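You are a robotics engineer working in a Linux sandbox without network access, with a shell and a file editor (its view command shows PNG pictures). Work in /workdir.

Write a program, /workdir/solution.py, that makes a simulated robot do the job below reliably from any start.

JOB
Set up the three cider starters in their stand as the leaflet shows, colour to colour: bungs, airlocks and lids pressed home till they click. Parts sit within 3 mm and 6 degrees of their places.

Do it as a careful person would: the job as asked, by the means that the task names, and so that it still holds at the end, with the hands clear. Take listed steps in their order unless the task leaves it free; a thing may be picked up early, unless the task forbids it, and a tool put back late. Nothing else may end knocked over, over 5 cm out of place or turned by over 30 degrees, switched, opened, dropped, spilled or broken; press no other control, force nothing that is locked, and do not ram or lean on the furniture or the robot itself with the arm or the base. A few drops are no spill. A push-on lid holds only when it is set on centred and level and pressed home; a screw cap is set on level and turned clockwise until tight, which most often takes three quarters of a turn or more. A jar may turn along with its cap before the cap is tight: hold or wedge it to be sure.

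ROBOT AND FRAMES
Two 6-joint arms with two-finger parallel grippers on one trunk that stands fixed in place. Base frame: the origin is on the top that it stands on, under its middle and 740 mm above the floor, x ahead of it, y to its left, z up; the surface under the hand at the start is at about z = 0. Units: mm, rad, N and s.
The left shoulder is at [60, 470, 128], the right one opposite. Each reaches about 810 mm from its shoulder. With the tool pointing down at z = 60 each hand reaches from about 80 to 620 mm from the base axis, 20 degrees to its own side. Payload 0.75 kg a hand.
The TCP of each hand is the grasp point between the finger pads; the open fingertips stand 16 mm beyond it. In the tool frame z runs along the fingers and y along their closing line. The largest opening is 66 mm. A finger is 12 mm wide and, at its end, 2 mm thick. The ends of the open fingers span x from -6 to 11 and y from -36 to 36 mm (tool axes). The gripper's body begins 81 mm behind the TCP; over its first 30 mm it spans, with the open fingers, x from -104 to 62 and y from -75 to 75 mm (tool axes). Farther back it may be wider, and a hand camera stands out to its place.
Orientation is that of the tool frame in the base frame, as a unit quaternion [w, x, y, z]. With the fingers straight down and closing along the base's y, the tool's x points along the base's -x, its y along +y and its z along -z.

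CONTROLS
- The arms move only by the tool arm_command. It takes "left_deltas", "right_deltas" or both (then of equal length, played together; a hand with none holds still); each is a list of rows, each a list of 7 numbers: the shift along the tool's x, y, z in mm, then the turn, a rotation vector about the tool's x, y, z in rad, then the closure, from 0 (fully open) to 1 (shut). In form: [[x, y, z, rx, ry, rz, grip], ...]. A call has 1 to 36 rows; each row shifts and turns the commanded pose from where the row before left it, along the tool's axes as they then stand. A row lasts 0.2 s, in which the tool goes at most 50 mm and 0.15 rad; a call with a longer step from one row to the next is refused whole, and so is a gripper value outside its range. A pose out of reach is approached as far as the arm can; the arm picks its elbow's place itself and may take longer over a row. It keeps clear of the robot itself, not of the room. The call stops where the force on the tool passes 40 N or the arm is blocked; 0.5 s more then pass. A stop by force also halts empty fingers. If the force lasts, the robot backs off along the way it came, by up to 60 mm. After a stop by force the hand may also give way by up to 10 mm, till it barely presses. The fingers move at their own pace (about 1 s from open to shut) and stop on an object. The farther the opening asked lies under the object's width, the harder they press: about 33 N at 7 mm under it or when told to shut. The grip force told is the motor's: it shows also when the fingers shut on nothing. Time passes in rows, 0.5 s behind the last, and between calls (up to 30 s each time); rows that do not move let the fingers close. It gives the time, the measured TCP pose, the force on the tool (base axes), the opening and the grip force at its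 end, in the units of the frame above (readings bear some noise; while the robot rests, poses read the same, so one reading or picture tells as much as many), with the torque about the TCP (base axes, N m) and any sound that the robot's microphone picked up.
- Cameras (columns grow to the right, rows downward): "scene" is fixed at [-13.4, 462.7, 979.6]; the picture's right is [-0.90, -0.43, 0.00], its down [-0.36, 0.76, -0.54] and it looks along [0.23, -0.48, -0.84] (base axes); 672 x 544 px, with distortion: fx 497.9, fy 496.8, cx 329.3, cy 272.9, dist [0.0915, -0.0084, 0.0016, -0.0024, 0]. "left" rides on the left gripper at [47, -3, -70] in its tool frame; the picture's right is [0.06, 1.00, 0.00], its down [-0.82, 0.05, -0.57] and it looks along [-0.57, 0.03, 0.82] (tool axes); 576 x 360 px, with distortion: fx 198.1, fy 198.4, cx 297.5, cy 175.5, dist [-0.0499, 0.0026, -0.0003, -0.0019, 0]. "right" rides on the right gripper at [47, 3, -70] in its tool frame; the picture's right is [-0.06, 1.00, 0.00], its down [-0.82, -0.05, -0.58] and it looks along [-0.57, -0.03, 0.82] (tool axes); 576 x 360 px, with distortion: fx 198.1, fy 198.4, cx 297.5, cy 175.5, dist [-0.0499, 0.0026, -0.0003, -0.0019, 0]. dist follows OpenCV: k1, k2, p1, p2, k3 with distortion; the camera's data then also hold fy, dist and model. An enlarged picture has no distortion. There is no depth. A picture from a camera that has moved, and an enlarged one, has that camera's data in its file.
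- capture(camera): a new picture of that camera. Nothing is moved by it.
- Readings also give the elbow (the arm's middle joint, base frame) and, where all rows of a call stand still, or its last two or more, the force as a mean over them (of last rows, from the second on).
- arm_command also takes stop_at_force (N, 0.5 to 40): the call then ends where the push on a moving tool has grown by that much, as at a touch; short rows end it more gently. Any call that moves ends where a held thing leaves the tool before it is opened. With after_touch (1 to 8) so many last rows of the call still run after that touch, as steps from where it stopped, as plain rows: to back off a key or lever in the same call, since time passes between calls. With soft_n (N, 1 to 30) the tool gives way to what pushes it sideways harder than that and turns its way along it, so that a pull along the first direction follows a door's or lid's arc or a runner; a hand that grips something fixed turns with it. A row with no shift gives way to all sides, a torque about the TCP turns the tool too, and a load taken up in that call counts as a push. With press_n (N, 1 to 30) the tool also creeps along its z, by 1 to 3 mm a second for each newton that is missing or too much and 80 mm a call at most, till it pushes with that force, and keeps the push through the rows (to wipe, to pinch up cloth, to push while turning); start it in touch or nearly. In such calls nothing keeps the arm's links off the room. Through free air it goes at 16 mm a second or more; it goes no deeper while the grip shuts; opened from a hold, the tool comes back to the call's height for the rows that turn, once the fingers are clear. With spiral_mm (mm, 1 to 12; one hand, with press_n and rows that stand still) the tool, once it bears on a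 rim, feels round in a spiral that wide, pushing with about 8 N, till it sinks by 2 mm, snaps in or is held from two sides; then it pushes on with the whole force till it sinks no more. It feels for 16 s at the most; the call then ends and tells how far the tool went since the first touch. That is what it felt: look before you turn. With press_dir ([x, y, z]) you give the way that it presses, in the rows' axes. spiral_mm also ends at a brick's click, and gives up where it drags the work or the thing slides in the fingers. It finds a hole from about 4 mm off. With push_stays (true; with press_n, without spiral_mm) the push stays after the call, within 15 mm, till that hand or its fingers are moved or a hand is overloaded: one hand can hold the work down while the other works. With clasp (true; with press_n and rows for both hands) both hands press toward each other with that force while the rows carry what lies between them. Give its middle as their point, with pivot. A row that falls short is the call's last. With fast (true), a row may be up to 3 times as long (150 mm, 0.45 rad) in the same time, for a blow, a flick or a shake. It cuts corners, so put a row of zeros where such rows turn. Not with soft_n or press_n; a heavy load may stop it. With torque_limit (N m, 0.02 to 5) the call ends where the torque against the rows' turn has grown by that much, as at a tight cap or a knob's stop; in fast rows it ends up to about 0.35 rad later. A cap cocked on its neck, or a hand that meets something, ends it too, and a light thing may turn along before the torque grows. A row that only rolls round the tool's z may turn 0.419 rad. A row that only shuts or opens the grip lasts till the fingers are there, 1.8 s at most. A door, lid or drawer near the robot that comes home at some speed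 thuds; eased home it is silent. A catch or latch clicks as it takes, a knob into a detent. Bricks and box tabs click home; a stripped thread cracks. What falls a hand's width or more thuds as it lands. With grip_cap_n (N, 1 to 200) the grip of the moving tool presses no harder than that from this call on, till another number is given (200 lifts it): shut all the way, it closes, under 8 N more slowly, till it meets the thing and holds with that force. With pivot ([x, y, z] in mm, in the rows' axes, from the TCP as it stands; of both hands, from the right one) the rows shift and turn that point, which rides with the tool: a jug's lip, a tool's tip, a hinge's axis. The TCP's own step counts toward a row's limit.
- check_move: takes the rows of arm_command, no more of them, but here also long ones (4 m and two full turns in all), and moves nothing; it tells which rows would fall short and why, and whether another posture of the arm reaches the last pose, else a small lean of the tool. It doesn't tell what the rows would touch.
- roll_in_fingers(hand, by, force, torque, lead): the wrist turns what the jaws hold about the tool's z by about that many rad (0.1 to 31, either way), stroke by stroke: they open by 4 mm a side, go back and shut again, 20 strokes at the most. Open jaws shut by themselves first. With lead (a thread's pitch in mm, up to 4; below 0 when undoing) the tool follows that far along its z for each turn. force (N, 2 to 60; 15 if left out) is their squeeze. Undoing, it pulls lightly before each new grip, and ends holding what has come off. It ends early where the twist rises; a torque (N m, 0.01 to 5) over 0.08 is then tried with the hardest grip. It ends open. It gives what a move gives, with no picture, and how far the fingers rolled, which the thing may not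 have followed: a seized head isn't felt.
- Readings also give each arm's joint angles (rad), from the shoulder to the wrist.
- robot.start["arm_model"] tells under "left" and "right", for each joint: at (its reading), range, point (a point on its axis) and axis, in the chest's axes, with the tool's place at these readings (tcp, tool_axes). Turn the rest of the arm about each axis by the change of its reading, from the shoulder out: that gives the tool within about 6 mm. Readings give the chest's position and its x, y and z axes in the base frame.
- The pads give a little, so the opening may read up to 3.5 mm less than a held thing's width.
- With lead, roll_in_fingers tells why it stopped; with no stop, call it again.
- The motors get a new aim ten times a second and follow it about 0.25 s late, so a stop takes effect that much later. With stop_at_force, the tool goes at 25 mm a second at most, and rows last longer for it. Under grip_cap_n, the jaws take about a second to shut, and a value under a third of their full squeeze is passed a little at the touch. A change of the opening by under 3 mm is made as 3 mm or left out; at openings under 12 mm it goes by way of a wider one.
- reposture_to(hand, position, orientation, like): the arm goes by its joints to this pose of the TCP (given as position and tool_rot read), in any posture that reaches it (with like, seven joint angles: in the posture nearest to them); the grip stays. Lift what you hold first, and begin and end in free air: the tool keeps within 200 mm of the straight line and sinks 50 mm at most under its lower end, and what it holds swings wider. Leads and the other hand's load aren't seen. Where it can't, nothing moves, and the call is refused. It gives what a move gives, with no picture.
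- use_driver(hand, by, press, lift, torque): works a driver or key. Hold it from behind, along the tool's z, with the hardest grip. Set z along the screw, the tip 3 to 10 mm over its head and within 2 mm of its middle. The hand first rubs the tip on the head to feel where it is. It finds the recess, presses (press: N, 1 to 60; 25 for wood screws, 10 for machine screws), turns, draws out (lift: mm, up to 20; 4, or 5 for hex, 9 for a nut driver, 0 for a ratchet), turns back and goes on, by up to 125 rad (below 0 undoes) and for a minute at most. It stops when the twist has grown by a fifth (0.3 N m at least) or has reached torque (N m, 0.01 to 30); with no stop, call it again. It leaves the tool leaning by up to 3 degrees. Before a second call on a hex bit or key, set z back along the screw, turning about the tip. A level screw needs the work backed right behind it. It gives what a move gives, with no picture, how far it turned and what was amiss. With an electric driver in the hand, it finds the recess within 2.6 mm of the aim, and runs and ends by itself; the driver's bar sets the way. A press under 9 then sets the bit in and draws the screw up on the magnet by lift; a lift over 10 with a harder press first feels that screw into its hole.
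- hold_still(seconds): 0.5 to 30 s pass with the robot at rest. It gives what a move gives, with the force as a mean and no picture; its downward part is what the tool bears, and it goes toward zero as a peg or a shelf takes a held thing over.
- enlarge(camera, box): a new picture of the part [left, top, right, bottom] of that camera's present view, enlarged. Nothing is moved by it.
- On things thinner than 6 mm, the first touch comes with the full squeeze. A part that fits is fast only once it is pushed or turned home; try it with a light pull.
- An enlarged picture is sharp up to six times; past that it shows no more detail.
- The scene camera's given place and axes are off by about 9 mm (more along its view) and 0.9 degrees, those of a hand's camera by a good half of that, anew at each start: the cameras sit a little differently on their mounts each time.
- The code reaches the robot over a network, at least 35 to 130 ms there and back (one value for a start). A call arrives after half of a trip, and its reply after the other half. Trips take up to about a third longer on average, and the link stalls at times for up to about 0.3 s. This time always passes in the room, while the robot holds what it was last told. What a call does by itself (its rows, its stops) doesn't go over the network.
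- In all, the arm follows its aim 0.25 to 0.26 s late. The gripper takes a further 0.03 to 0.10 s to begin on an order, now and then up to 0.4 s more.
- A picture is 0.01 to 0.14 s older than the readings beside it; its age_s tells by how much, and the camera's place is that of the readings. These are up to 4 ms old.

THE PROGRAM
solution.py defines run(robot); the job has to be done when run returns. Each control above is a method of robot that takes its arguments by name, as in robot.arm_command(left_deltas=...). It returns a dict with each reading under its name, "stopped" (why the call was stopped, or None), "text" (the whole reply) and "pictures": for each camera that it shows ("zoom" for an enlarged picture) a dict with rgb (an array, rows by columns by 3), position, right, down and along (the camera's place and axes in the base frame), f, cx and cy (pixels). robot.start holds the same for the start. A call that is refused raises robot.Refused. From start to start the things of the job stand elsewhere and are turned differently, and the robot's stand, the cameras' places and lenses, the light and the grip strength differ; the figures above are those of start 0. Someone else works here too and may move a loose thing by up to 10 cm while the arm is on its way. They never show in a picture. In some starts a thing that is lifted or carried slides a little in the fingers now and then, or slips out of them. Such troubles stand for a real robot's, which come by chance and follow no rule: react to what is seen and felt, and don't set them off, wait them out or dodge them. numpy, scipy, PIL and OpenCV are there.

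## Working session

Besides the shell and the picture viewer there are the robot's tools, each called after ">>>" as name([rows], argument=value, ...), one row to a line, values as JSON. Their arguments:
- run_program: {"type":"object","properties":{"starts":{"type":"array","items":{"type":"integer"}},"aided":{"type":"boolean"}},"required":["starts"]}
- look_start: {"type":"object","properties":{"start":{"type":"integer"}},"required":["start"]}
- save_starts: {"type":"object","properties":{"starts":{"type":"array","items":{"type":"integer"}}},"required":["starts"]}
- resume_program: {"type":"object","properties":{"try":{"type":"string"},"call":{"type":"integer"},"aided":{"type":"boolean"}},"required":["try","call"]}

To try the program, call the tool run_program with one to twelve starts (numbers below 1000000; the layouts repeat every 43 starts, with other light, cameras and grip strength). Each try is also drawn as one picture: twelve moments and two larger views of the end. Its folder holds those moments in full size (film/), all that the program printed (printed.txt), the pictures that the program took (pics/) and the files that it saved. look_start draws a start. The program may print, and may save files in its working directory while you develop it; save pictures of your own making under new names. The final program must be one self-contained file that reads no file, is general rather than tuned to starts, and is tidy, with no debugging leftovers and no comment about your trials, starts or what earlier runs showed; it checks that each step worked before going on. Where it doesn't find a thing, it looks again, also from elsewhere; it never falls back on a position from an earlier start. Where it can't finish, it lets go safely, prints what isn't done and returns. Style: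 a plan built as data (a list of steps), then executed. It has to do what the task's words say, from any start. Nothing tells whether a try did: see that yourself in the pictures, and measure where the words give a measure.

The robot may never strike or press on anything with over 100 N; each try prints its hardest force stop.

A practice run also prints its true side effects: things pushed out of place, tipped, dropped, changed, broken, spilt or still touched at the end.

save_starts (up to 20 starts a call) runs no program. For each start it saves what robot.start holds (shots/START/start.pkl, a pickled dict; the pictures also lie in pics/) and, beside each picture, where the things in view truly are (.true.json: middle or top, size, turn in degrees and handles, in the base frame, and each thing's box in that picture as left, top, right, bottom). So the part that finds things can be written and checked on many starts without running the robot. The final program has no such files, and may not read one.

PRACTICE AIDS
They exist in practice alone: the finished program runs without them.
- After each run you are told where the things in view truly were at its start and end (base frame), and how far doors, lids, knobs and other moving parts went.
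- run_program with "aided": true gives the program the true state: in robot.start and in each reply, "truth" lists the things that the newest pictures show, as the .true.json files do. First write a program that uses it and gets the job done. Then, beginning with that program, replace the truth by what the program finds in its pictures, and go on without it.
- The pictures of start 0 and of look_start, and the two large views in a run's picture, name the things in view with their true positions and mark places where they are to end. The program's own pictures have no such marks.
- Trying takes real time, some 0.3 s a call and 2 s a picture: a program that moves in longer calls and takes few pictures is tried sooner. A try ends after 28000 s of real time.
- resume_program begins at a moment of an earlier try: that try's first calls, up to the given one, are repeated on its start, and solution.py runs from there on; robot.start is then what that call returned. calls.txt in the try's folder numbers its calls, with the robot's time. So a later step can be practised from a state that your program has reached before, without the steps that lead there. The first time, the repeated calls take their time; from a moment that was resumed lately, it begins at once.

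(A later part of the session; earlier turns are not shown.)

>>> run_program(starts=[209,205,301,304,308,312,318,321,324,327,330,342])

```text
start 209: the program ran to its end; ended at 1111 s after 948 calls; force stops 0; side effects: none; picture: runs/045_start209/film.png
truly, at the start (base frame, mm): bottle stand middle [345.0, 120.0, 16.0], turned 97.0 degrees; yellow starter bottle middle [354.0, 560.0, 61.0], turned 0.0 degrees; float bell middle [376.0, -187.0, 17.0], turned 153.0 degrees; green starter bottle middle [407.0, 425.0, 61.0], turned 71.0 degrees; float bell middle [254.0, -168.0, 17.0], turned -30.0 degrees; red starter bottle middle [210.0, 340.0, 61.0], turned -108.0 degrees; float bell middle [269.0, -100.0, 17.0], turned 79.0 degrees; yellow bung middle [377.0, 323.0, 13.0], turned 62.0 degrees; yellow airlock middle [467.0, 132.0, 17.0], turned 56.0 degrees; yellow airlock lid middle [522.0, -81.0, 6.0], turned -13.0 degrees; green bung middle [173.0, 556.0, 13.0], turned -156.0 degrees; green airlock middle [599.0, -88.0, 17.0], turned -46.0 degrees; green airlock lid middle [471.0, -1.0, 6.0], turned 64.0 degrees; red bung middle [156.0, 173.0, 13.0], turned -82.0 degrees; red airlock middle [115.0, 37.0, 17.0], turned 88.0 degrees; red airlock lid middle [156.0, -45.0, 6.0], turned -116.0 degrees
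truly, at the end (base frame, mm): bottle stand middle [345.0, 120.0, 16.0], turned 97.0 degrees; yellow starter bottle middle [352.0, 26.0, 69.0], turned -76.0 degrees; float bell middle [329.0, 212.0, 165.0], turned -114.0 degrees; green starter bottle middle [340.0, 120.0, 69.0], turned 29.0 degrees; red starter bottle middle [329.0, 215.0, 69.0], turned -109.0 degrees; yellow bung middle [352.0, 26.0, 131.0], turned 19.0 degrees; yellow airlock middle [352.0, 26.0, 157.0], turned 136.0 degrees; yellow airlock lid middle [352.0, 26.0, 189.0], turned 2.0 degrees; green bung middle [340.0, 120.0, 131.0], turned 60.0 degrees; green airlock middle [340.0, 120.0, 157.0], turned -26.0 degrees; green airlock lid middle [340.0, 120.0, 189.0], turned 107.0 degrees; red bung middle [329.0, 215.0, 131.0], turned -47.0 degrees; red airlock middle [329.0, 215.0, 157.0], turned 166.0 degrees; red airlock lid middle [329.0, 215.0, 189.0], turned -84.0 degrees; airlock holder middle [440.0, -150.0, 13.0], turned -90.0 degrees; leaflet middle [629.0, 191.0, 133.0], turned -93.0 degrees
Trouble: the green airlock is not where it was
All three starters are set up.

start 205: the program ran to its end; ended at 942 s after 836 calls; force stops 0; side effects: none; picture: runs/045_start205/film.png
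truly, at the start (base frame, mm): bottle stand middle [230.0, -11.0, 16.0], turned -171.0 degrees; yellow starter bottle middle [481.0, 252.0, 61.0], turned 118.0 degrees; float bell middle [434.0, -431.0, 17.0], turned 172.0 degrees; green starter bottle middle [377.0, 483.0, 61.0], turned 121.0 degrees; float bell middle [453.0, 10.0, 17.0], turned 168.0 degrees; red starter bottle middle [235.0, 194.0, 61.0], turned -66.0 degrees; float bell middle [206.0, -269.0, 17.0], turned -45.0 degrees; yellow bung middle [336.0, 178.0, 13.0], turned -49.0 degrees; yellow airlock middle [535.0, -284.0, 17.0], turned -97.0 degrees; yellow airlock lid middle [245.0, -386.0, 6.0], turned 57.0 degrees; green bung middle [321.0, 100.0, 13.0], turned 159.0 degrees; green airlock middle [355.0, -203.0, 17.0], turned -66.0 degrees; green airlock lid middle [533.0, -26.0, 6.0], turned -136.0 degrees; red bung middle [457.0, 134.0, 13.0], turned -121.0 degrees; red airlock middle [473.0, -100.0, 17.0], turned 162.0 degrees; red airlock lid middle [372.0, -420.0, 6.0], turned 80.0 degrees
truly, at the end (base frame, mm): bottle stand middle [230.0, -11.0, 16.0], turned -172.0 degrees; yellow starter bottle middle [325.0, -1.0, 69.0], turned 71.0 degrees; float bell middle [136.0, -31.0, 165.0], turned -119.0 degrees; green starter bottle middle [230.0, -15.0, 69.0], turned 124.0 degrees; float bell middle [324.0, 0.0, 165.0], turned 176.0 degrees; red starter bottle middle [137.0, -30.0, 69.0], turned -54.0 degrees; float bell middle [230.0, -15.0, 165.0], turned -26.0 degrees; yellow bung middle [325.0, -1.0, 131.0], turned -62.0 degrees; yellow airlock middle [325.0, -1.0, 157.0], turned -88.0 degrees; yellow airlock lid middle [325.0, -1.0, 189.0], turned -40.0 degrees; green bung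 middle [230.0, -15.0, 131.0], turned 144.0 degrees; green airlock middle [230.0, -15.0, 157.0], turned -141.0 degrees; green airlock lid middle [230.0, -15.0, 189.0], turned -104.0 degrees; red bung middle [137.0, -30.0, 131.0], turned -152.0 degrees; red airlock middle [137.0, -30.0, 157.0], turned -123.0 degrees; red airlock lid middle [137.0, -30.0, 189.0], turned 163.0 degrees
All three starters are set up.

start 301: the program ran to its end; ended at 999 s after 883 calls; force stops 0; side effects: none; picture: runs/045_start301/film.png
truly, at the start (base frame, mm): bottle stand middle [218.0, -155.0, 16.0], turned -159.0 degrees; yellow starter bottle middle [405.0, 260.0, 61.0], turned -155.0 degrees; float bell middle [454.0, -4.0, 17.0], turned -93.0 degrees; green starter bottle middle [469.0, 162.0, 61.0], turned -68.0 degrees; float bell middle [337.0, -383.0, 17.0], turned 102.0 degrees; red starter bottle middle [89.0, 295.0, 61.0], turned -153.0 degrees; float bell middle [258.0, -553.0, 17.0], turned -107.0 degrees; yellow bung middle [410.0, 55.0, 13.0], turned -137.0 degrees; yellow airlock middle [484.0, -462.0, 17.0], turned 35.0 degrees; yellow airlock lid middle [245.0, -493.0, 6.0], turned -7.0 degrees; green bung middle [219.0, 162.0, 13.0], turned 51.0 degrees; green airlock middle [436.0, -223.0, 17.0], turned -120.0 degrees; green airlock lid middle [260.0, -310.0, 6.0], turned 55.0 degrees; red bung middle [246.0, 93.0, 13.0], turned -117.0 degrees; red airlock middle [269.0, -421.0, 17.0], turned -20.0 degrees; red airlock lid middle [137.0, -338.0, 6.0], turned -44.0 degrees
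truly, at the end (base frame, mm): bottle stand middle [217.0, -155.0, 16.0], turned -159.0 degrees; yellow starter bottle middle [306.0, -123.0, 69.0], turned -99.0 degrees; green starter bottle middle [218.0, -159.0, 69.0], turned 21.0 degrees; float bell middle [219.0, -159.0, 165.0], turned 178.0 degrees; red starter bottle middle [129.0, -193.0, 69.0], turned -83.0 degrees; yellow bung middle [306.0, -123.0, 131.0], turned -142.0 degrees; yellow airlock middle [306.0, -123.0, 157.0], turned -90.0 degrees; yellow airlock lid middle [306.0, -123.0, 189.0], turned -55.0 degrees; green bung middle [218.0, -159.0, 131.0], turned 40.0 degrees; green airlock middle [218.0, -159.0, 157.0], turned -93.0 degrees; green airlock lid middle [218.0, -159.0, 189.0], turned -39.0 degrees; red bung middle [129.0, -193.0, 131.0], turned -166.0 degrees; red airlock middle [129.0, -193.0, 157.0], turned -17.0 degrees; red airlock lid middle [129.0, -193.0, 189.0], turned -27.0 degrees; airlock holder middle [390.0, -400.0, 13.0], turned -90.0 degrees
Trouble: the red bung has been moved
All three starters are set up.

start 304: the program ran to its end; ended at 1097 s after 911 calls; force stops 0; side effects: none; picture: runs/045_start304/film.png
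truly, at the start (base frame, mm): bottle stand middle [383.0, 128.0, 16.0], turned -90.0 degrees; yellow starter bottle middle [512.0, 353.0, 61.0], turned -78.0 degrees; float bell middle [463.0, 57.0, 17.0], turned 143.0 degrees; green starter bottle middle [321.0, 586.0, 61.0], turned 124.0 degrees; float bell middle [615.0, -60.0, 17.0], turned -23.0 degrees; red starter bottle middle [599.0, 568.0, 61.0], turned -122.0 degrees; float bell middle [510.0, -177.0, 17.0], turned 35.0 degrees; yellow bung middle [89.0, 332.0, 13.0], turned -25.0 degrees; yellow airlock middle [500.0, -19.0, 17.0], turned 156.0 degrees; yellow airlock lid middle [209.0, 69.0, 6.0], turned 110.0 degrees; green bung middle [270.0, 179.0, 13.0], turned 88.0 degrees; green airlock middle [149.0, -77.0, 17.0], turned 48.0 degrees; green airlock lid middle [278.0, -189.0, 6.0], turned 108.0 degrees; red bung middle [363.0, 466.0, 13.0], turned 134.0 degrees; red airlock middle [183.0, -163.0, 17.0], turned 166.0 degrees; red airlock lid middle [267.0, -26.0, 6.0], turned 102.0 degrees
truly, at the end (base frame, mm): bottle stand middle [383.0, 128.0, 16.0], turned -90.0 degrees; yellow starter bottle middle [386.0, 223.0, 69.0], turned -108.0 degrees; green starter bottle middle [386.0, 128.0, 69.0], turned 33.0 degrees; red starter bottle middle [386.0, 33.0, 69.0], turned 159.0 degrees; float bell middle [385.0, 33.0, 165.0], turned 93.0 degrees; yellow bung middle [386.0, 223.0, 131.0], turned 29.0 degrees; yellow airlock middle [386.0, 223.0, 157.0], turned 169.0 degrees; yellow airlock lid middle [386.0, 223.0, 189.0], turned 159.0 degrees; green bung middle [386.0, 128.0, 131.0], turned 99.0 degrees; green airlock middle [386.0, 128.0, 157.0], turned -155.0 degrees; green airlock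 lid middle [386.0, 128.0, 189.0], turned 135.0 degrees; red bung middle [386.0, 33.0, 131.0], turned 82.0 degrees; red airlock middle [386.0, 33.0, 157.0], turned -152.0 degrees; red airlock lid middle [386.0, 33.0, 189.0], turned 117.0 degrees; airlock holder middle [440.0, -150.0, 13.0], turned -90.0 degrees; leaflet middle [668.0, 223.0, 133.0], turned -91.0 degrees
All three starters are set up.

start 308: the program ran to its end; ended at 1085 s after 932 calls; force stops 0; side effects: none; picture: runs/045_start308/film.png
truly, at the start (base frame, mm): bottle stand middle [364.0, 39.0, 16.0], turned -88.0 degrees; yellow starter bottle middle [476.0, 218.0, 61.0], turned 89.0 degrees; float bell middle [518.0, -40.0, 17.0], turned -70.0 degrees; green starter bottle middle [497.0, 341.0, 61.0], turned -91.0 degrees; float bell middle [272.0, -420.0, 17.0], turned 46.0 degrees; red starter bottle middle [485.0, 92.0, 61.0], turned 31.0 degrees; float bell middle [252.0, -74.0, 17.0], turned 63.0 degrees; yellow bung middle [365.0, 401.0, 13.0], turned 55.0 degrees; yellow airlock middle [467.0, -23.0, 17.0], turned -97.0 degrees; yellow airlock lid middle [524.0, -286.0, 6.0], turned -30.0 degrees; green bung middle [237.0, 299.0, 13.0], turned -52.0 degrees; green airlock middle [222.0, -338.0, 17.0], turned 105.0 degrees; green airlock lid middle [206.0, 157.0, 6.0], turned -32.0 degrees; red bung middle [526.0, 438.0, 13.0], turned -98.0 degrees; red airlock middle [476.0, -110.0, 17.0], turned 103.0 degrees; red airlock lid middle [252.0, 0.0, 6.0], turned 107.0 degrees
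truly, at the end (base frame, mm): bottle stand middle [363.0, 40.0, 16.0], turned -88.0 degrees; yellow starter bottle middle [363.0, 135.0, 69.0], turned 44.0 degrees; green starter bottle middle [367.0, 41.0, 69.0], turned -150.0 degrees; float bell middle [361.0, 135.0, 165.0], turned 141.0 degrees; red starter bottle middle [371.0, -55.0, 69.0], turned 17.0 degrees; yellow bung middle [363.0, 135.0, 131.0], turned 22.0 degrees; yellow airlock middle [363.0, 135.0, 157.0], turned -122.0 degrees; yellow airlock lid middle [363.0, 135.0, 189.0], turned 56.0 degrees; green bung middle [367.0, 41.0, 131.0], turned -60.0 degrees; green airlock middle [367.0, 41.0, 157.0], turned -151.0 degrees; green airlock lid middle [367.0, 41.0, 189.0], turned 125.0 degrees; red bung middle [371.0, -55.0, 131.0], turned -159.0 degrees; red airlock middle [371.0, -55.0, 157.0], turned -116.0 degrees; red airlock lid middle [371.0, -55.0, 189.0], turned 98.0 degrees; airlock holder middle [440.0, -250.0, 13.0], turned -90.0 degrees
All three starters are set up.

start 312: the program ran to its end; ended at 1065 s after 920 calls; force stops 0; side effects: none; picture: runs/045_start312/film.png
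truly, at the start (base frame, mm): bottle stand middle [380.0, 150.0, 16.0], turned -90.0 degrees; yellow starter bottle middle [293.0, 445.0, 61.0], turned 175.0 degrees; float bell middle [539.0, -148.0, 17.0], turned 122.0 degrees; green starter bottle middle [582.0, 479.0, 61.0], turned -169.0 degrees; float bell middle [531.0, -256.0, 17.0], turned -6.0 degrees; red starter bottle middle [488.0, 180.0, 61.0], turned -92.0 degrees; float bell middle [196.0, -219.0, 17.0], turned -8.0 degrees; yellow bung middle [247.0, 138.0, 13.0], turned -157.0 degrees; yellow airlock middle [480.0, -162.0, 17.0], turned -86.0 degrees; yellow airlock lid middle [125.0, -153.0, 6.0], turned 54.0 degrees; green bung middle [274.0, 248.0, 13.0], turned -25.0 degrees; green airlock middle [118.0, -17.0, 17.0], turned -15.0 degrees; green airlock lid middle [282.0, 29.0, 6.0], turned 85.0 degrees; red bung middle [303.0, 595.0, 13.0], turned -175.0 degrees; red airlock middle [511.0, -11.0, 17.0], turned 87.0 degrees; red airlock lid middle [150.0, 119.0, 6.0], turned -121.0 degrees
truly, at the end (base frame, mm): bottle stand middle [380.0, 150.0, 16.0], turned -90.0 degrees; yellow starter bottle middle [384.0, 245.0, 69.0], turned 144.0 degrees; green starter bottle middle [383.0, 150.0, 69.0], turned 149.0 degrees; float bell middle [382.0, 55.0, 165.0], turned -12.0 degrees; red starter bottle middle [383.0, 55.0, 69.0], turned -109.0 degrees; yellow bung middle [384.0, 245.0, 131.0], turned -133.0 degrees; yellow airlock middle [384.0, 245.0, 157.0], turned 129.0 degrees; yellow airlock lid middle [384.0, 245.0, 189.0], turned 104.0 degrees; green bung middle [383.0, 150.0, 131.0], turned -25.0 degrees; green airlock middle [383.0, 150.0, 157.0], turned 167.0 degrees; green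 airlock lid middle [383.0, 150.0, 189.0], turned 101.0 degrees; red bung middle [383.0, 55.0, 131.0], turned 105.0 degrees; red airlock middle [383.0, 55.0, 157.0], turned -110.0 degrees; red airlock lid middle [383.0, 55.0, 189.0], turned -94.0 degrees; airlock holder middle [440.0, -150.0, 13.0], turned -90.0 degrees
All three starters are set up.

start 318: the program ran to its end; ended at 1008 s after 910 calls; force stops 0; side effects: none; picture: runs/045_start318/film.png
truly, at the start (base frame, mm): bottle stand middle [403.0, 1.0, 16.0], turned -96.0 degrees; yellow starter bottle middle [344.0, 404.0, 61.0], turned -164.0 degrees; float bell middle [531.0, -220.0, 17.0], turned -37.0 degrees; green starter bottle middle [435.0, 422.0, 61.0], turned -2.0 degrees; float bell middle [268.0, 10.0, 17.0], turned -91.0 degrees; red starter bottle middle [233.0, 201.0, 61.0], turned 117.0 degrees; float bell middle [505.0, -63.0, 17.0], turned 27.0 degrees; yellow bung middle [431.0, 355.0, 13.0], turned 158.0 degrees; yellow airlock middle [532.0, -369.0, 17.0], turned 113.0 degrees; yellow airlock lid middle [335.0, -236.0, 6.0], turned -81.0 degrees; green bung middle [514.0, 207.0, 13.0], turned 135.0 degrees; green airlock middle [261.0, -83.0, 17.0], turned 93.0 degrees; green airlock lid middle [196.0, -303.0, 6.0], turned 67.0 degrees; red bung middle [220.0, 93.0, 13.0], turned 2.0 degrees; red airlock middle [305.0, -482.0, 17.0], turned -178.0 degrees; red airlock lid middle [504.0, -141.0, 6.0], turned -6.0 degrees
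truly, at the end (base frame, mm): bottle stand middle [403.0, 1.0, 16.0], turned -96.0 degrees; yellow starter bottle middle [417.0, 95.0, 69.0], turned 120.0 degrees; green starter bottle middle [408.0, 1.0, 69.0], turned 88.0 degrees; float bell middle [417.0, 96.0, 165.0], turned -71.0 degrees; red starter bottle middle [397.0, -95.0, 69.0], turned 176.0 degrees; float bell middle [408.0, 1.0, 165.0], turned 3.0 degrees; yellow bung middle [417.0, 95.0, 131.0], turned 134.0 degrees; yellow airlock middle [417.0, 95.0, 157.0], turned -152.0 degrees; yellow airlock lid middle [417.0, 95.0, 189.0], turned 27.0 degrees; green bung middle [408.0, 1.0, 131.0], turned 103.0 degrees; green airlock middle [408.0, 1.0, 157.0], turned -166.0 degrees; green airlock lid middle [408.0, 1.0, 189.0], turned -157.0 degrees; red bung middle [397.0, -95.0, 131.0], turned -24.0 degrees; red airlock middle [397.0, -95.0, 157.0], turned -175.0 degrees; red airlock lid middle [397.0, -95.0, 189.0], turned 27.0 degrees; airlock holder middle [440.0, -300.0, 13.0], turned -90.0 degrees
All three starters are set up.

start 321: the program ran to its end; ended at 937 s after 827 calls; force stops 0; side effects: none; picture: runs/045_start321/film.png
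truly, at the start (base frame, mm): bottle stand middle [327.0, 95.0, 16.0], turned -91.0 degrees; yellow starter bottle middle [420.0, 420.0, 61.0], turned 89.0 degrees; float bell middle [419.0, 60.0, 17.0], turned 95.0 degrees; green starter bottle middle [450.0, 165.0, 61.0], turned 9.0 degrees; float bell middle [319.0, -321.0, 17.0], turned -43.0 degrees; red starter bottle middle [540.0, 537.0, 61.0], turned -87.0 degrees; float bell middle [87.0, 48.0, 17.0], turned 97.0 degrees; yellow bung middle [286.0, 288.0, 13.0], turned 3.0 degrees; yellow airlock middle [147.0, -114.0, 17.0], turned 74.0 degrees; yellow airlock lid middle [436.0, -21.0, 6.0], turned -62.0 degrees; green bung middle [441.0, 287.0, 13.0], turned 170.0 degrees; green airlock middle [483.0, -150.0, 17.0], turned -92.0 degrees; green airlock lid middle [38.0, -183.0, 6.0], turned 15.0 degrees; red bung middle [210.0, 335.0, 13.0], turned 109.0 degrees; red airlock middle [283.0, -181.0, 17.0], turned 137.0 degrees; red airlock lid middle [134.0, 121.0, 6.0], turned -51.0 degrees
truly, at the end (base frame, mm): bottle stand middle [326.0, 95.0, 16.0], turned -91.0 degrees; yellow starter bottle middle [331.0, 189.0, 69.0], turned 28.0 degrees; green starter bottle middle [329.0, 95.0, 69.0], turned -4.0 degrees; float bell middle [328.0, 1.0, 165.0], turned -143.0 degrees; red starter bottle middle [329.0, 0.0, 69.0], turned -144.0 degrees; yellow bung middle [331.0, 189.0, 131.0], turned -11.0 degrees; yellow airlock middle [331.0, 189.0, 157.0], turned 101.0 degrees; yellow airlock lid middle [331.0, 189.0, 189.0], turned -96.0 degrees; green bung middle [329.0, 95.0, 131.0], turned 141.0 degrees; green airlock middle [329.0, 95.0, 157.0], turned -137.0 degrees; green airlock lid middle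 [329.0, 95.0, 189.0], turned -146.0 degrees; red bung middle [329.0, 0.0, 131.0], turned -128.0 degrees; red airlock middle [329.0, 0.0, 157.0], turned -87.0 degrees; red airlock lid middle [329.0, 0.0, 189.0], turned 127.0 degrees; airlock holder middle [390.0, -200.0, 13.0], turned -90.0 degrees
Trouble: the yellow lid is not where it was
All three starters are set up.

start 324: the program ran to its end; ended at 966 s after 857 calls; force stops 1, the hardest at 40 N; side effects: none; picture: runs/045_start324/film.png
truly, at the start (base frame, mm): bottle stand middle [389.0, 74.0, 16.0], turned 89.0 degrees; yellow starter bottle middle [463.0, 362.0, 61.0], turned -7.0 degrees; float bell middle [529.0, 46.0, 17.0], turned -38.0 degrees; green starter bottle middle [506.0, -31.0, 61.0], turned 37.0 degrees; float bell middle [118.0, -253.0, 17.0], turned 154.0 degrees; red starter bottle middle [256.0, 105.0, 61.0], turned 3.0 degrees; float bell middle [295.0, -256.0, 17.0], turned -102.0 degrees; yellow bung middle [245.0, 335.0, 13.0], turned -100.0 degrees; yellow airlock middle [362.0, -287.0, 17.0], turned -89.0 degrees; yellow airlock lid middle [490.0, -162.0, 6.0], turned -65.0 degrees; green airlock middle [209.0, -135.0, 17.0], turned 25.0 degrees; green airlock lid middle [174.0, -62.0, 6.0], turned -66.0 degrees; red bung middle [496.0, 108.0, 13.0], turned -148.0 degrees; red airlock middle [311.0, -396.0, 17.0], turned -13.0 degrees; red airlock lid middle [306.0, -141.0, 6.0], turned 102.0 degrees; airlock holder middle [440.0, -300.0, 13.0], turned -90.0 degrees
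truly, at the end (base frame, mm): bottle stand middle [389.0, 74.0, 16.0], turned 89.0 degrees; yellow starter bottle middle [384.0, -20.0, 69.0], turned -37.0 degrees; green starter bottle middle [385.0, 76.0, 69.0], turned 108.0 degrees; float bell middle [385.0, 170.0, 165.0], turned -152.0 degrees; red starter bottle middle [385.0, 170.0, 69.0], turned 16.0 degrees; yellow bung middle [384.0, -20.0, 131.0], turned 109.0 degrees; yellow airlock middle [384.0, -20.0, 157.0], turned -150.0 degrees; yellow airlock lid middle [384.0, -20.0, 189.0], turned -65.0 degrees; green bung middle [385.0, 76.0, 131.0], turned 176.0 degrees; green airlock middle [385.0, 76.0, 157.0], turned -156.0 degrees; green airlock lid middle [385.0, 76.0, 189.0], turned -38.0 degrees; red bung middle [385.0, 170.0, 131.0], turned -150.0 degrees; red airlock middle [385.0, 170.0, 157.0], turned -151.0 degrees; red airlock lid middle [385.0, 170.0, 189.0], turned 139.0 degrees; airlock holder middle [440.0, -300.0, 13.0], turned -90.0 degrees
All three starters are set up.

start 327: the program ran to its end; ended at 1024 s after 905 calls; force stops 0; side effects: none; picture: runs/045_start327/film.png
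truly, at the start (base frame, mm): bottle stand middle [403.0, 53.0, 16.0], turned -179.0 degrees; yellow starter bottle middle [321.0, 255.0, 61.0], turned 110.0 degrees; float bell middle [243.0, -274.0, 17.0], turned -85.0 degrees; green starter bottle middle [438.0, 252.0, 61.0], turned 35.0 degrees; float bell middle [190.0, -36.0, 17.0], turned -144.0 degrees; red starter bottle middle [157.0, 311.0, 61.0], turned -167.0 degrees; float bell middle [466.0, -168.0, 17.0], turned 0.0 degrees; yellow bung middle [299.0, 383.0, 13.0], turned 91.0 degrees; yellow airlock middle [262.0, -189.0, 17.0], turned 103.0 degrees; yellow airlock lid middle [147.0, -265.0, 6.0], turned 118.0 degrees; green bung middle [195.0, 129.0, 13.0], turned -49.0 degrees; green airlock middle [531.0, -511.0, 17.0], turned 44.0 degrees; green airlock lid middle [236.0, -355.0, 6.0], turned -13.0 degrees; red bung middle [346.0, -158.0, 13.0], turned -37.0 degrees; red airlock middle [313.0, -329.0, 17.0], turned 41.0 degrees; red airlock lid middle [339.0, -62.0, 6.0], turned 155.0 degrees
truly, at the end (base frame, mm): bottle stand middle [403.0, 53.0, 16.0], turned -179.0 degrees; yellow starter bottle middle [497.0, 52.0, 69.0], turned 106.0 degrees; float bell middle [308.0, 48.0, 165.0], turned 166.0 degrees; green starter bottle middle [403.0, 51.0, 69.0], turned 21.0 degrees; float bell middle [402.0, 52.0, 165.0], turned -121.0 degrees; red starter bottle middle [308.0, 47.0, 69.0], turned -170.0 degrees; float bell middle [499.0, 53.0, 165.0], turned 51.0 degrees; yellow bung middle [497.0, 52.0, 131.0], turned -70.0 degrees; yellow airlock middle [497.0, 52.0, 157.0], turned -121.0 degrees; yellow airlock lid middle [497.0, 52.0, 189.0], turned -4.0 degrees; green bung middle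 [403.0, 51.0, 131.0], turned -26.0 degrees; green airlock middle [403.0, 51.0, 157.0], turned -116.0 degrees; green airlock lid middle [403.0, 51.0, 189.0], turned -108.0 degrees; red bung middle [308.0, 47.0, 131.0], turned -151.0 degrees; red airlock middle [308.0, 47.0, 157.0], turned -89.0 degrees; red airlock lid middle [308.0, 47.0, 189.0], turned 153.0 degrees
All three starters are set up.

start 330: the program ran to its end; ended at 971 s after 847 calls; force stops 0; side effects: none; picture: runs/045_start330/film.png
truly, at the start (base frame, mm): bottle stand middle [331.0, 29.0, 16.0], turned -92.0 degrees; yellow starter bottle middle [239.0, 427.0, 61.0], turned 155.0 degrees; float bell middle [416.0, 95.0, 17.0], turned 30.0 degrees; green starter bottle middle [404.0, 446.0, 61.0], turned 147.0 degrees; float bell middle [483.0, 71.0, 17.0], turned 7.0 degrees; red starter bottle middle [171.0, 24.0, 61.0], turned 153.0 degrees; float bell middle [490.0, -209.0, 17.0], turned -132.0 degrees; yellow bung middle [432.0, 189.0, 13.0], turned -97.0 degrees; yellow airlock middle [456.0, -112.0, 17.0], turned 135.0 degrees; yellow airlock lid middle [99.0, -79.0, 6.0], turned -171.0 degrees; green bung middle [51.0, 161.0, 13.0], turned -103.0 degrees; green airlock middle [282.0, -160.0, 17.0], turned -178.0 degrees; green airlock lid middle [157.0, -280.0, 6.0], turned -84.0 degrees; red bung middle [479.0, 134.0, 13.0], turned 153.0 degrees; red airlock middle [447.0, -2.0, 17.0], turned 13.0 degrees; red airlock lid middle [232.0, -257.0, 6.0], turned 53.0 degrees
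truly, at the end (base frame, mm): bottle stand middle [332.0, 29.0, 16.0], turned -92.0 degrees; yellow starter bottle middle [339.0, 125.0, 69.0], turned 7.0 degrees; float bell middle [339.0, 125.0, 165.0], turned -34.0 degrees; green starter bottle middle [335.0, 30.0, 69.0], turned 89.0 degrees; red starter bottle middle [333.0, -66.0, 69.0], turned 155.0 degrees; yellow bung middle [339.0, 125.0, 131.0], turned -122.0 degrees; yellow airlock middle [339.0, 125.0, 157.0], turned -152.0 degrees; yellow airlock lid middle [339.0, 125.0, 189.0], turned -123.0 degrees; green bung middle [335.0, 30.0, 131.0], turned 147.0 degrees; green airlock middle [335.0, 30.0, 157.0], turned 147.0 degrees; green airlock lid middle [335.0, 30.0, 189.0], turned 46.0 degrees; red bung middle [333.0, -66.0, 131.0], turned 119.0 degrees; red airlock middle [333.0, -66.0, 157.0], turned -139.0 degrees; red airlock lid middle [333.0, -66.0, 189.0], turned -168.0 degrees; airlock holder middle [325.0, -291.0, 13.0], turned -96.0 degrees
All three starters are set up.

start 342: the program ran to its end; ended at 1120 s after 904 calls; force stops 0; side effects: none; picture: runs/045_start342/film.png
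truly, at the start (base frame, mm): bottle stand middle [231.0, 128.0, 16.0], turned -2.0 degrees; yellow starter bottle middle [453.0, 448.0, 61.0], turned -88.0 degrees; float bell middle [427.0, 56.0, 17.0], turned -83.0 degrees; green starter bottle middle [445.0, 232.0, 61.0], turned -121.0 degrees; float bell middle [465.0, -106.0, 17.0], turned 33.0 degrees; red starter bottle middle [226.0, 387.0, 61.0], turned 68.0 degrees; float bell middle [209.0, 35.0, 17.0], turned -148.0 degrees; yellow bung middle [351.0, 267.0, 13.0], turned -2.0 degrees; yellow airlock middle [431.0, -338.0, 17.0], turned -14.0 degrees; yellow airlock lid middle [404.0, -7.0, 6.0], turned -36.0 degrees; green bung middle [460.0, 370.0, 13.0], turned 173.0 degrees; green airlock middle [133.0, -313.0, 17.0], turned -90.0 degrees; green airlock lid middle [301.0, -49.0, 6.0], turned -178.0 degrees; red bung middle [256.0, 538.0, 13.0], turned -35.0 degrees; red airlock middle [265.0, -166.0, 17.0], turned -17.0 degrees; red airlock lid middle [169.0, -96.0, 6.0], turned 2.0 degrees
truly, at the end (base frame, mm): bottle stand middle [231.0, 128.0, 16.0], turned -2.0 degrees; yellow starter bottle middle [135.0, 135.0, 69.0], turned -165.0 degrees; float bell middle [232.0, 131.0, 165.0], turned -91.0 degrees; green starter bottle middle [230.0, 132.0, 69.0], turned -95.0 degrees; float bell middle [327.0, 131.0, 165.0], turned 81.0 degrees; red starter bottle middle [327.0, 129.0, 69.0], turned 57.0 degrees; yellow bung middle [135.0, 135.0, 131.0], turned -38.0 degrees; yellow airlock middle [135.0, 135.0, 157.0], turned -62.0 degrees; yellow airlock lid middle [135.0, 135.0, 189.0], turned 29.0 degrees; green bung middle [230.0, 132.0, 131.0], turned 132.0 degrees; green airlock middle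 [230.0, 132.0, 157.0], turned -149.0 degrees; green airlock lid middle [230.0, 132.0, 189.0], turned -108.0 degrees; red bung middle [327.0, 129.0, 131.0], turned -94.0 degrees; red airlock middle [327.0, 129.0, 157.0], turned -88.0 degrees; red airlock lid middle [327.0, 129.0, 189.0], turned -132.0 degrees; airlock holder middle [390.0, -200.0, 13.0], turned -90.0 degrees
All three starters are set up.
```

```bash
cd /workdir && cmp solution.py old/solution_045.py && echo same && wc -l solution.py src/*.py && ls runs | tail -15
```

```text
same
  2254 solution.py
   140 src/10_base.py
   519 src/20_vision.py
    65 src/30_kin.py
   285 src/40_arm.py
    74 src/50_calib.py
    81 src/60_room.py
   362 src/70_world.py
   284 src/80_plan.py
   444 src/90_job.py
  4508 total
044_start51
044_start76
044_start80
045_start205
045_start209
045_start301
045_start304
045_start308
045_start312
045_start318
045_start321
045_start324
045_start327
045_start330
045_start342
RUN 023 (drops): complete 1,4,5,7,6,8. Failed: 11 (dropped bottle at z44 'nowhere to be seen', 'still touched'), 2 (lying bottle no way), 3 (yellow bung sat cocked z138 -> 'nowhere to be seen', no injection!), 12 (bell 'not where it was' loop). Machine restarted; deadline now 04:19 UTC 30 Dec
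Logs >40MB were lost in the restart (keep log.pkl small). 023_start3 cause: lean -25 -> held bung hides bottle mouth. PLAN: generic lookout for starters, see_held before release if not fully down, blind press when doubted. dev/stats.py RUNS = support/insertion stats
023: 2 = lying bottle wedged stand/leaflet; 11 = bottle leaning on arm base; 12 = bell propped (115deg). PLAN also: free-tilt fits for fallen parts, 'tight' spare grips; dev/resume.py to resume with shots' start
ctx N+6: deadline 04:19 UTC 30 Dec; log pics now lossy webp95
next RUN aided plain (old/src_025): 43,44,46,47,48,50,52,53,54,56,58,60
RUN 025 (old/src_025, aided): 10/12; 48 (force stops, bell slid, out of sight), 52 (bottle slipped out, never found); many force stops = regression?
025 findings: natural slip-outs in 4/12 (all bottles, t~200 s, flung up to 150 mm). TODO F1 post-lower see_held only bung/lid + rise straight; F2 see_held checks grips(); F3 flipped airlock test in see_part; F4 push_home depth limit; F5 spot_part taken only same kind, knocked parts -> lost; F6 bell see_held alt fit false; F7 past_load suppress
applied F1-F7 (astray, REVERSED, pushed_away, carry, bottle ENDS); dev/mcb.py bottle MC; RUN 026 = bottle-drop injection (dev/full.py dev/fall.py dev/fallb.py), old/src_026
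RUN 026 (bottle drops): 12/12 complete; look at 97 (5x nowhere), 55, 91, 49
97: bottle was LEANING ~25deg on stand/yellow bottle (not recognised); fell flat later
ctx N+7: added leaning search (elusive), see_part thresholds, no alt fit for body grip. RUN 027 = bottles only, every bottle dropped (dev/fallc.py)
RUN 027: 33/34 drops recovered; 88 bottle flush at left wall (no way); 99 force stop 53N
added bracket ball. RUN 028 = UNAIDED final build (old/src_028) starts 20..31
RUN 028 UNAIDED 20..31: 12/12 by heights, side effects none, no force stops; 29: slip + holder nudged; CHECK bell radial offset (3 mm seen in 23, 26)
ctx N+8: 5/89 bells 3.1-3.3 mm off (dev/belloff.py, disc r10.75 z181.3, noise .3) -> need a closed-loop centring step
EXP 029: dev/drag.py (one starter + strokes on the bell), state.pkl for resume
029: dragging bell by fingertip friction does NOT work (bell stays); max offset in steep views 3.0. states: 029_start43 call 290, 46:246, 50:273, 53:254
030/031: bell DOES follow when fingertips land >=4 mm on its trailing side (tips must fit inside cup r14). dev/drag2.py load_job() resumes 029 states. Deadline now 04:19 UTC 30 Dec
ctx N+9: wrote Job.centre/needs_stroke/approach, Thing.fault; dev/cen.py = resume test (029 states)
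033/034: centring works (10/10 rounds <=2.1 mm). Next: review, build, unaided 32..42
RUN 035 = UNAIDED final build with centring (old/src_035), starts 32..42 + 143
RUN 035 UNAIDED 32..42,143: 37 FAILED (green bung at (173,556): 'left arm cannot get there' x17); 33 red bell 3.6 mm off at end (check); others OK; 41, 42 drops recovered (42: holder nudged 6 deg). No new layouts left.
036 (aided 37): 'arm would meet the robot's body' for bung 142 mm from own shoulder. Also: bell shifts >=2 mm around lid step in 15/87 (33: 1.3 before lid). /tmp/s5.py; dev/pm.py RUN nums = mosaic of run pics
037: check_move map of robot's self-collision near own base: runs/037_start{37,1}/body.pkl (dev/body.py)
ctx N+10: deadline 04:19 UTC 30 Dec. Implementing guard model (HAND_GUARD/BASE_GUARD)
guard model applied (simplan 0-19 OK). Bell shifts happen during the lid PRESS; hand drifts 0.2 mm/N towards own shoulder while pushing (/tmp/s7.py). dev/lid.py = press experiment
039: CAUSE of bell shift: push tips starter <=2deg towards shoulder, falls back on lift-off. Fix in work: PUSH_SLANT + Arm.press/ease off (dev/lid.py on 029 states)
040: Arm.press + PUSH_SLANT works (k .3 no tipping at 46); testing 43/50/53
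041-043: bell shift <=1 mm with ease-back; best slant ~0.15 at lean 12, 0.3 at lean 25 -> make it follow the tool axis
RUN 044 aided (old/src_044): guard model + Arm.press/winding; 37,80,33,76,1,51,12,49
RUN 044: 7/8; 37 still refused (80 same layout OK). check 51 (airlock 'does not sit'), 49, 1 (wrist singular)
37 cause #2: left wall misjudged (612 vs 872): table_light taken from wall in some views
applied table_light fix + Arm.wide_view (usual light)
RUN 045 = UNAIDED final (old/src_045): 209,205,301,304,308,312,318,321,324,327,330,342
```

```bash
cd /workdir && ls runs/045_start324 runs/045_start330 && cat runs/045_start324/printed.txt && grep -n -i "stop" runs/045_start324/calls.txt | head -40; echo ----; cat runs/045_start330/printed.txt; echo ---; cat runs/045_start209/printed.txt
```

```text
runs/045_start324:
calls.txt
film
film.png
pics
printed.txt
solution.py

runs/045_start330:
calls.txt
film
film.png
pics
printed.txt
solution.py
All three starters are set up.
----
All three starters are set up.
---
Trouble: the green airlock is not where it was
All three starters are set up.
```

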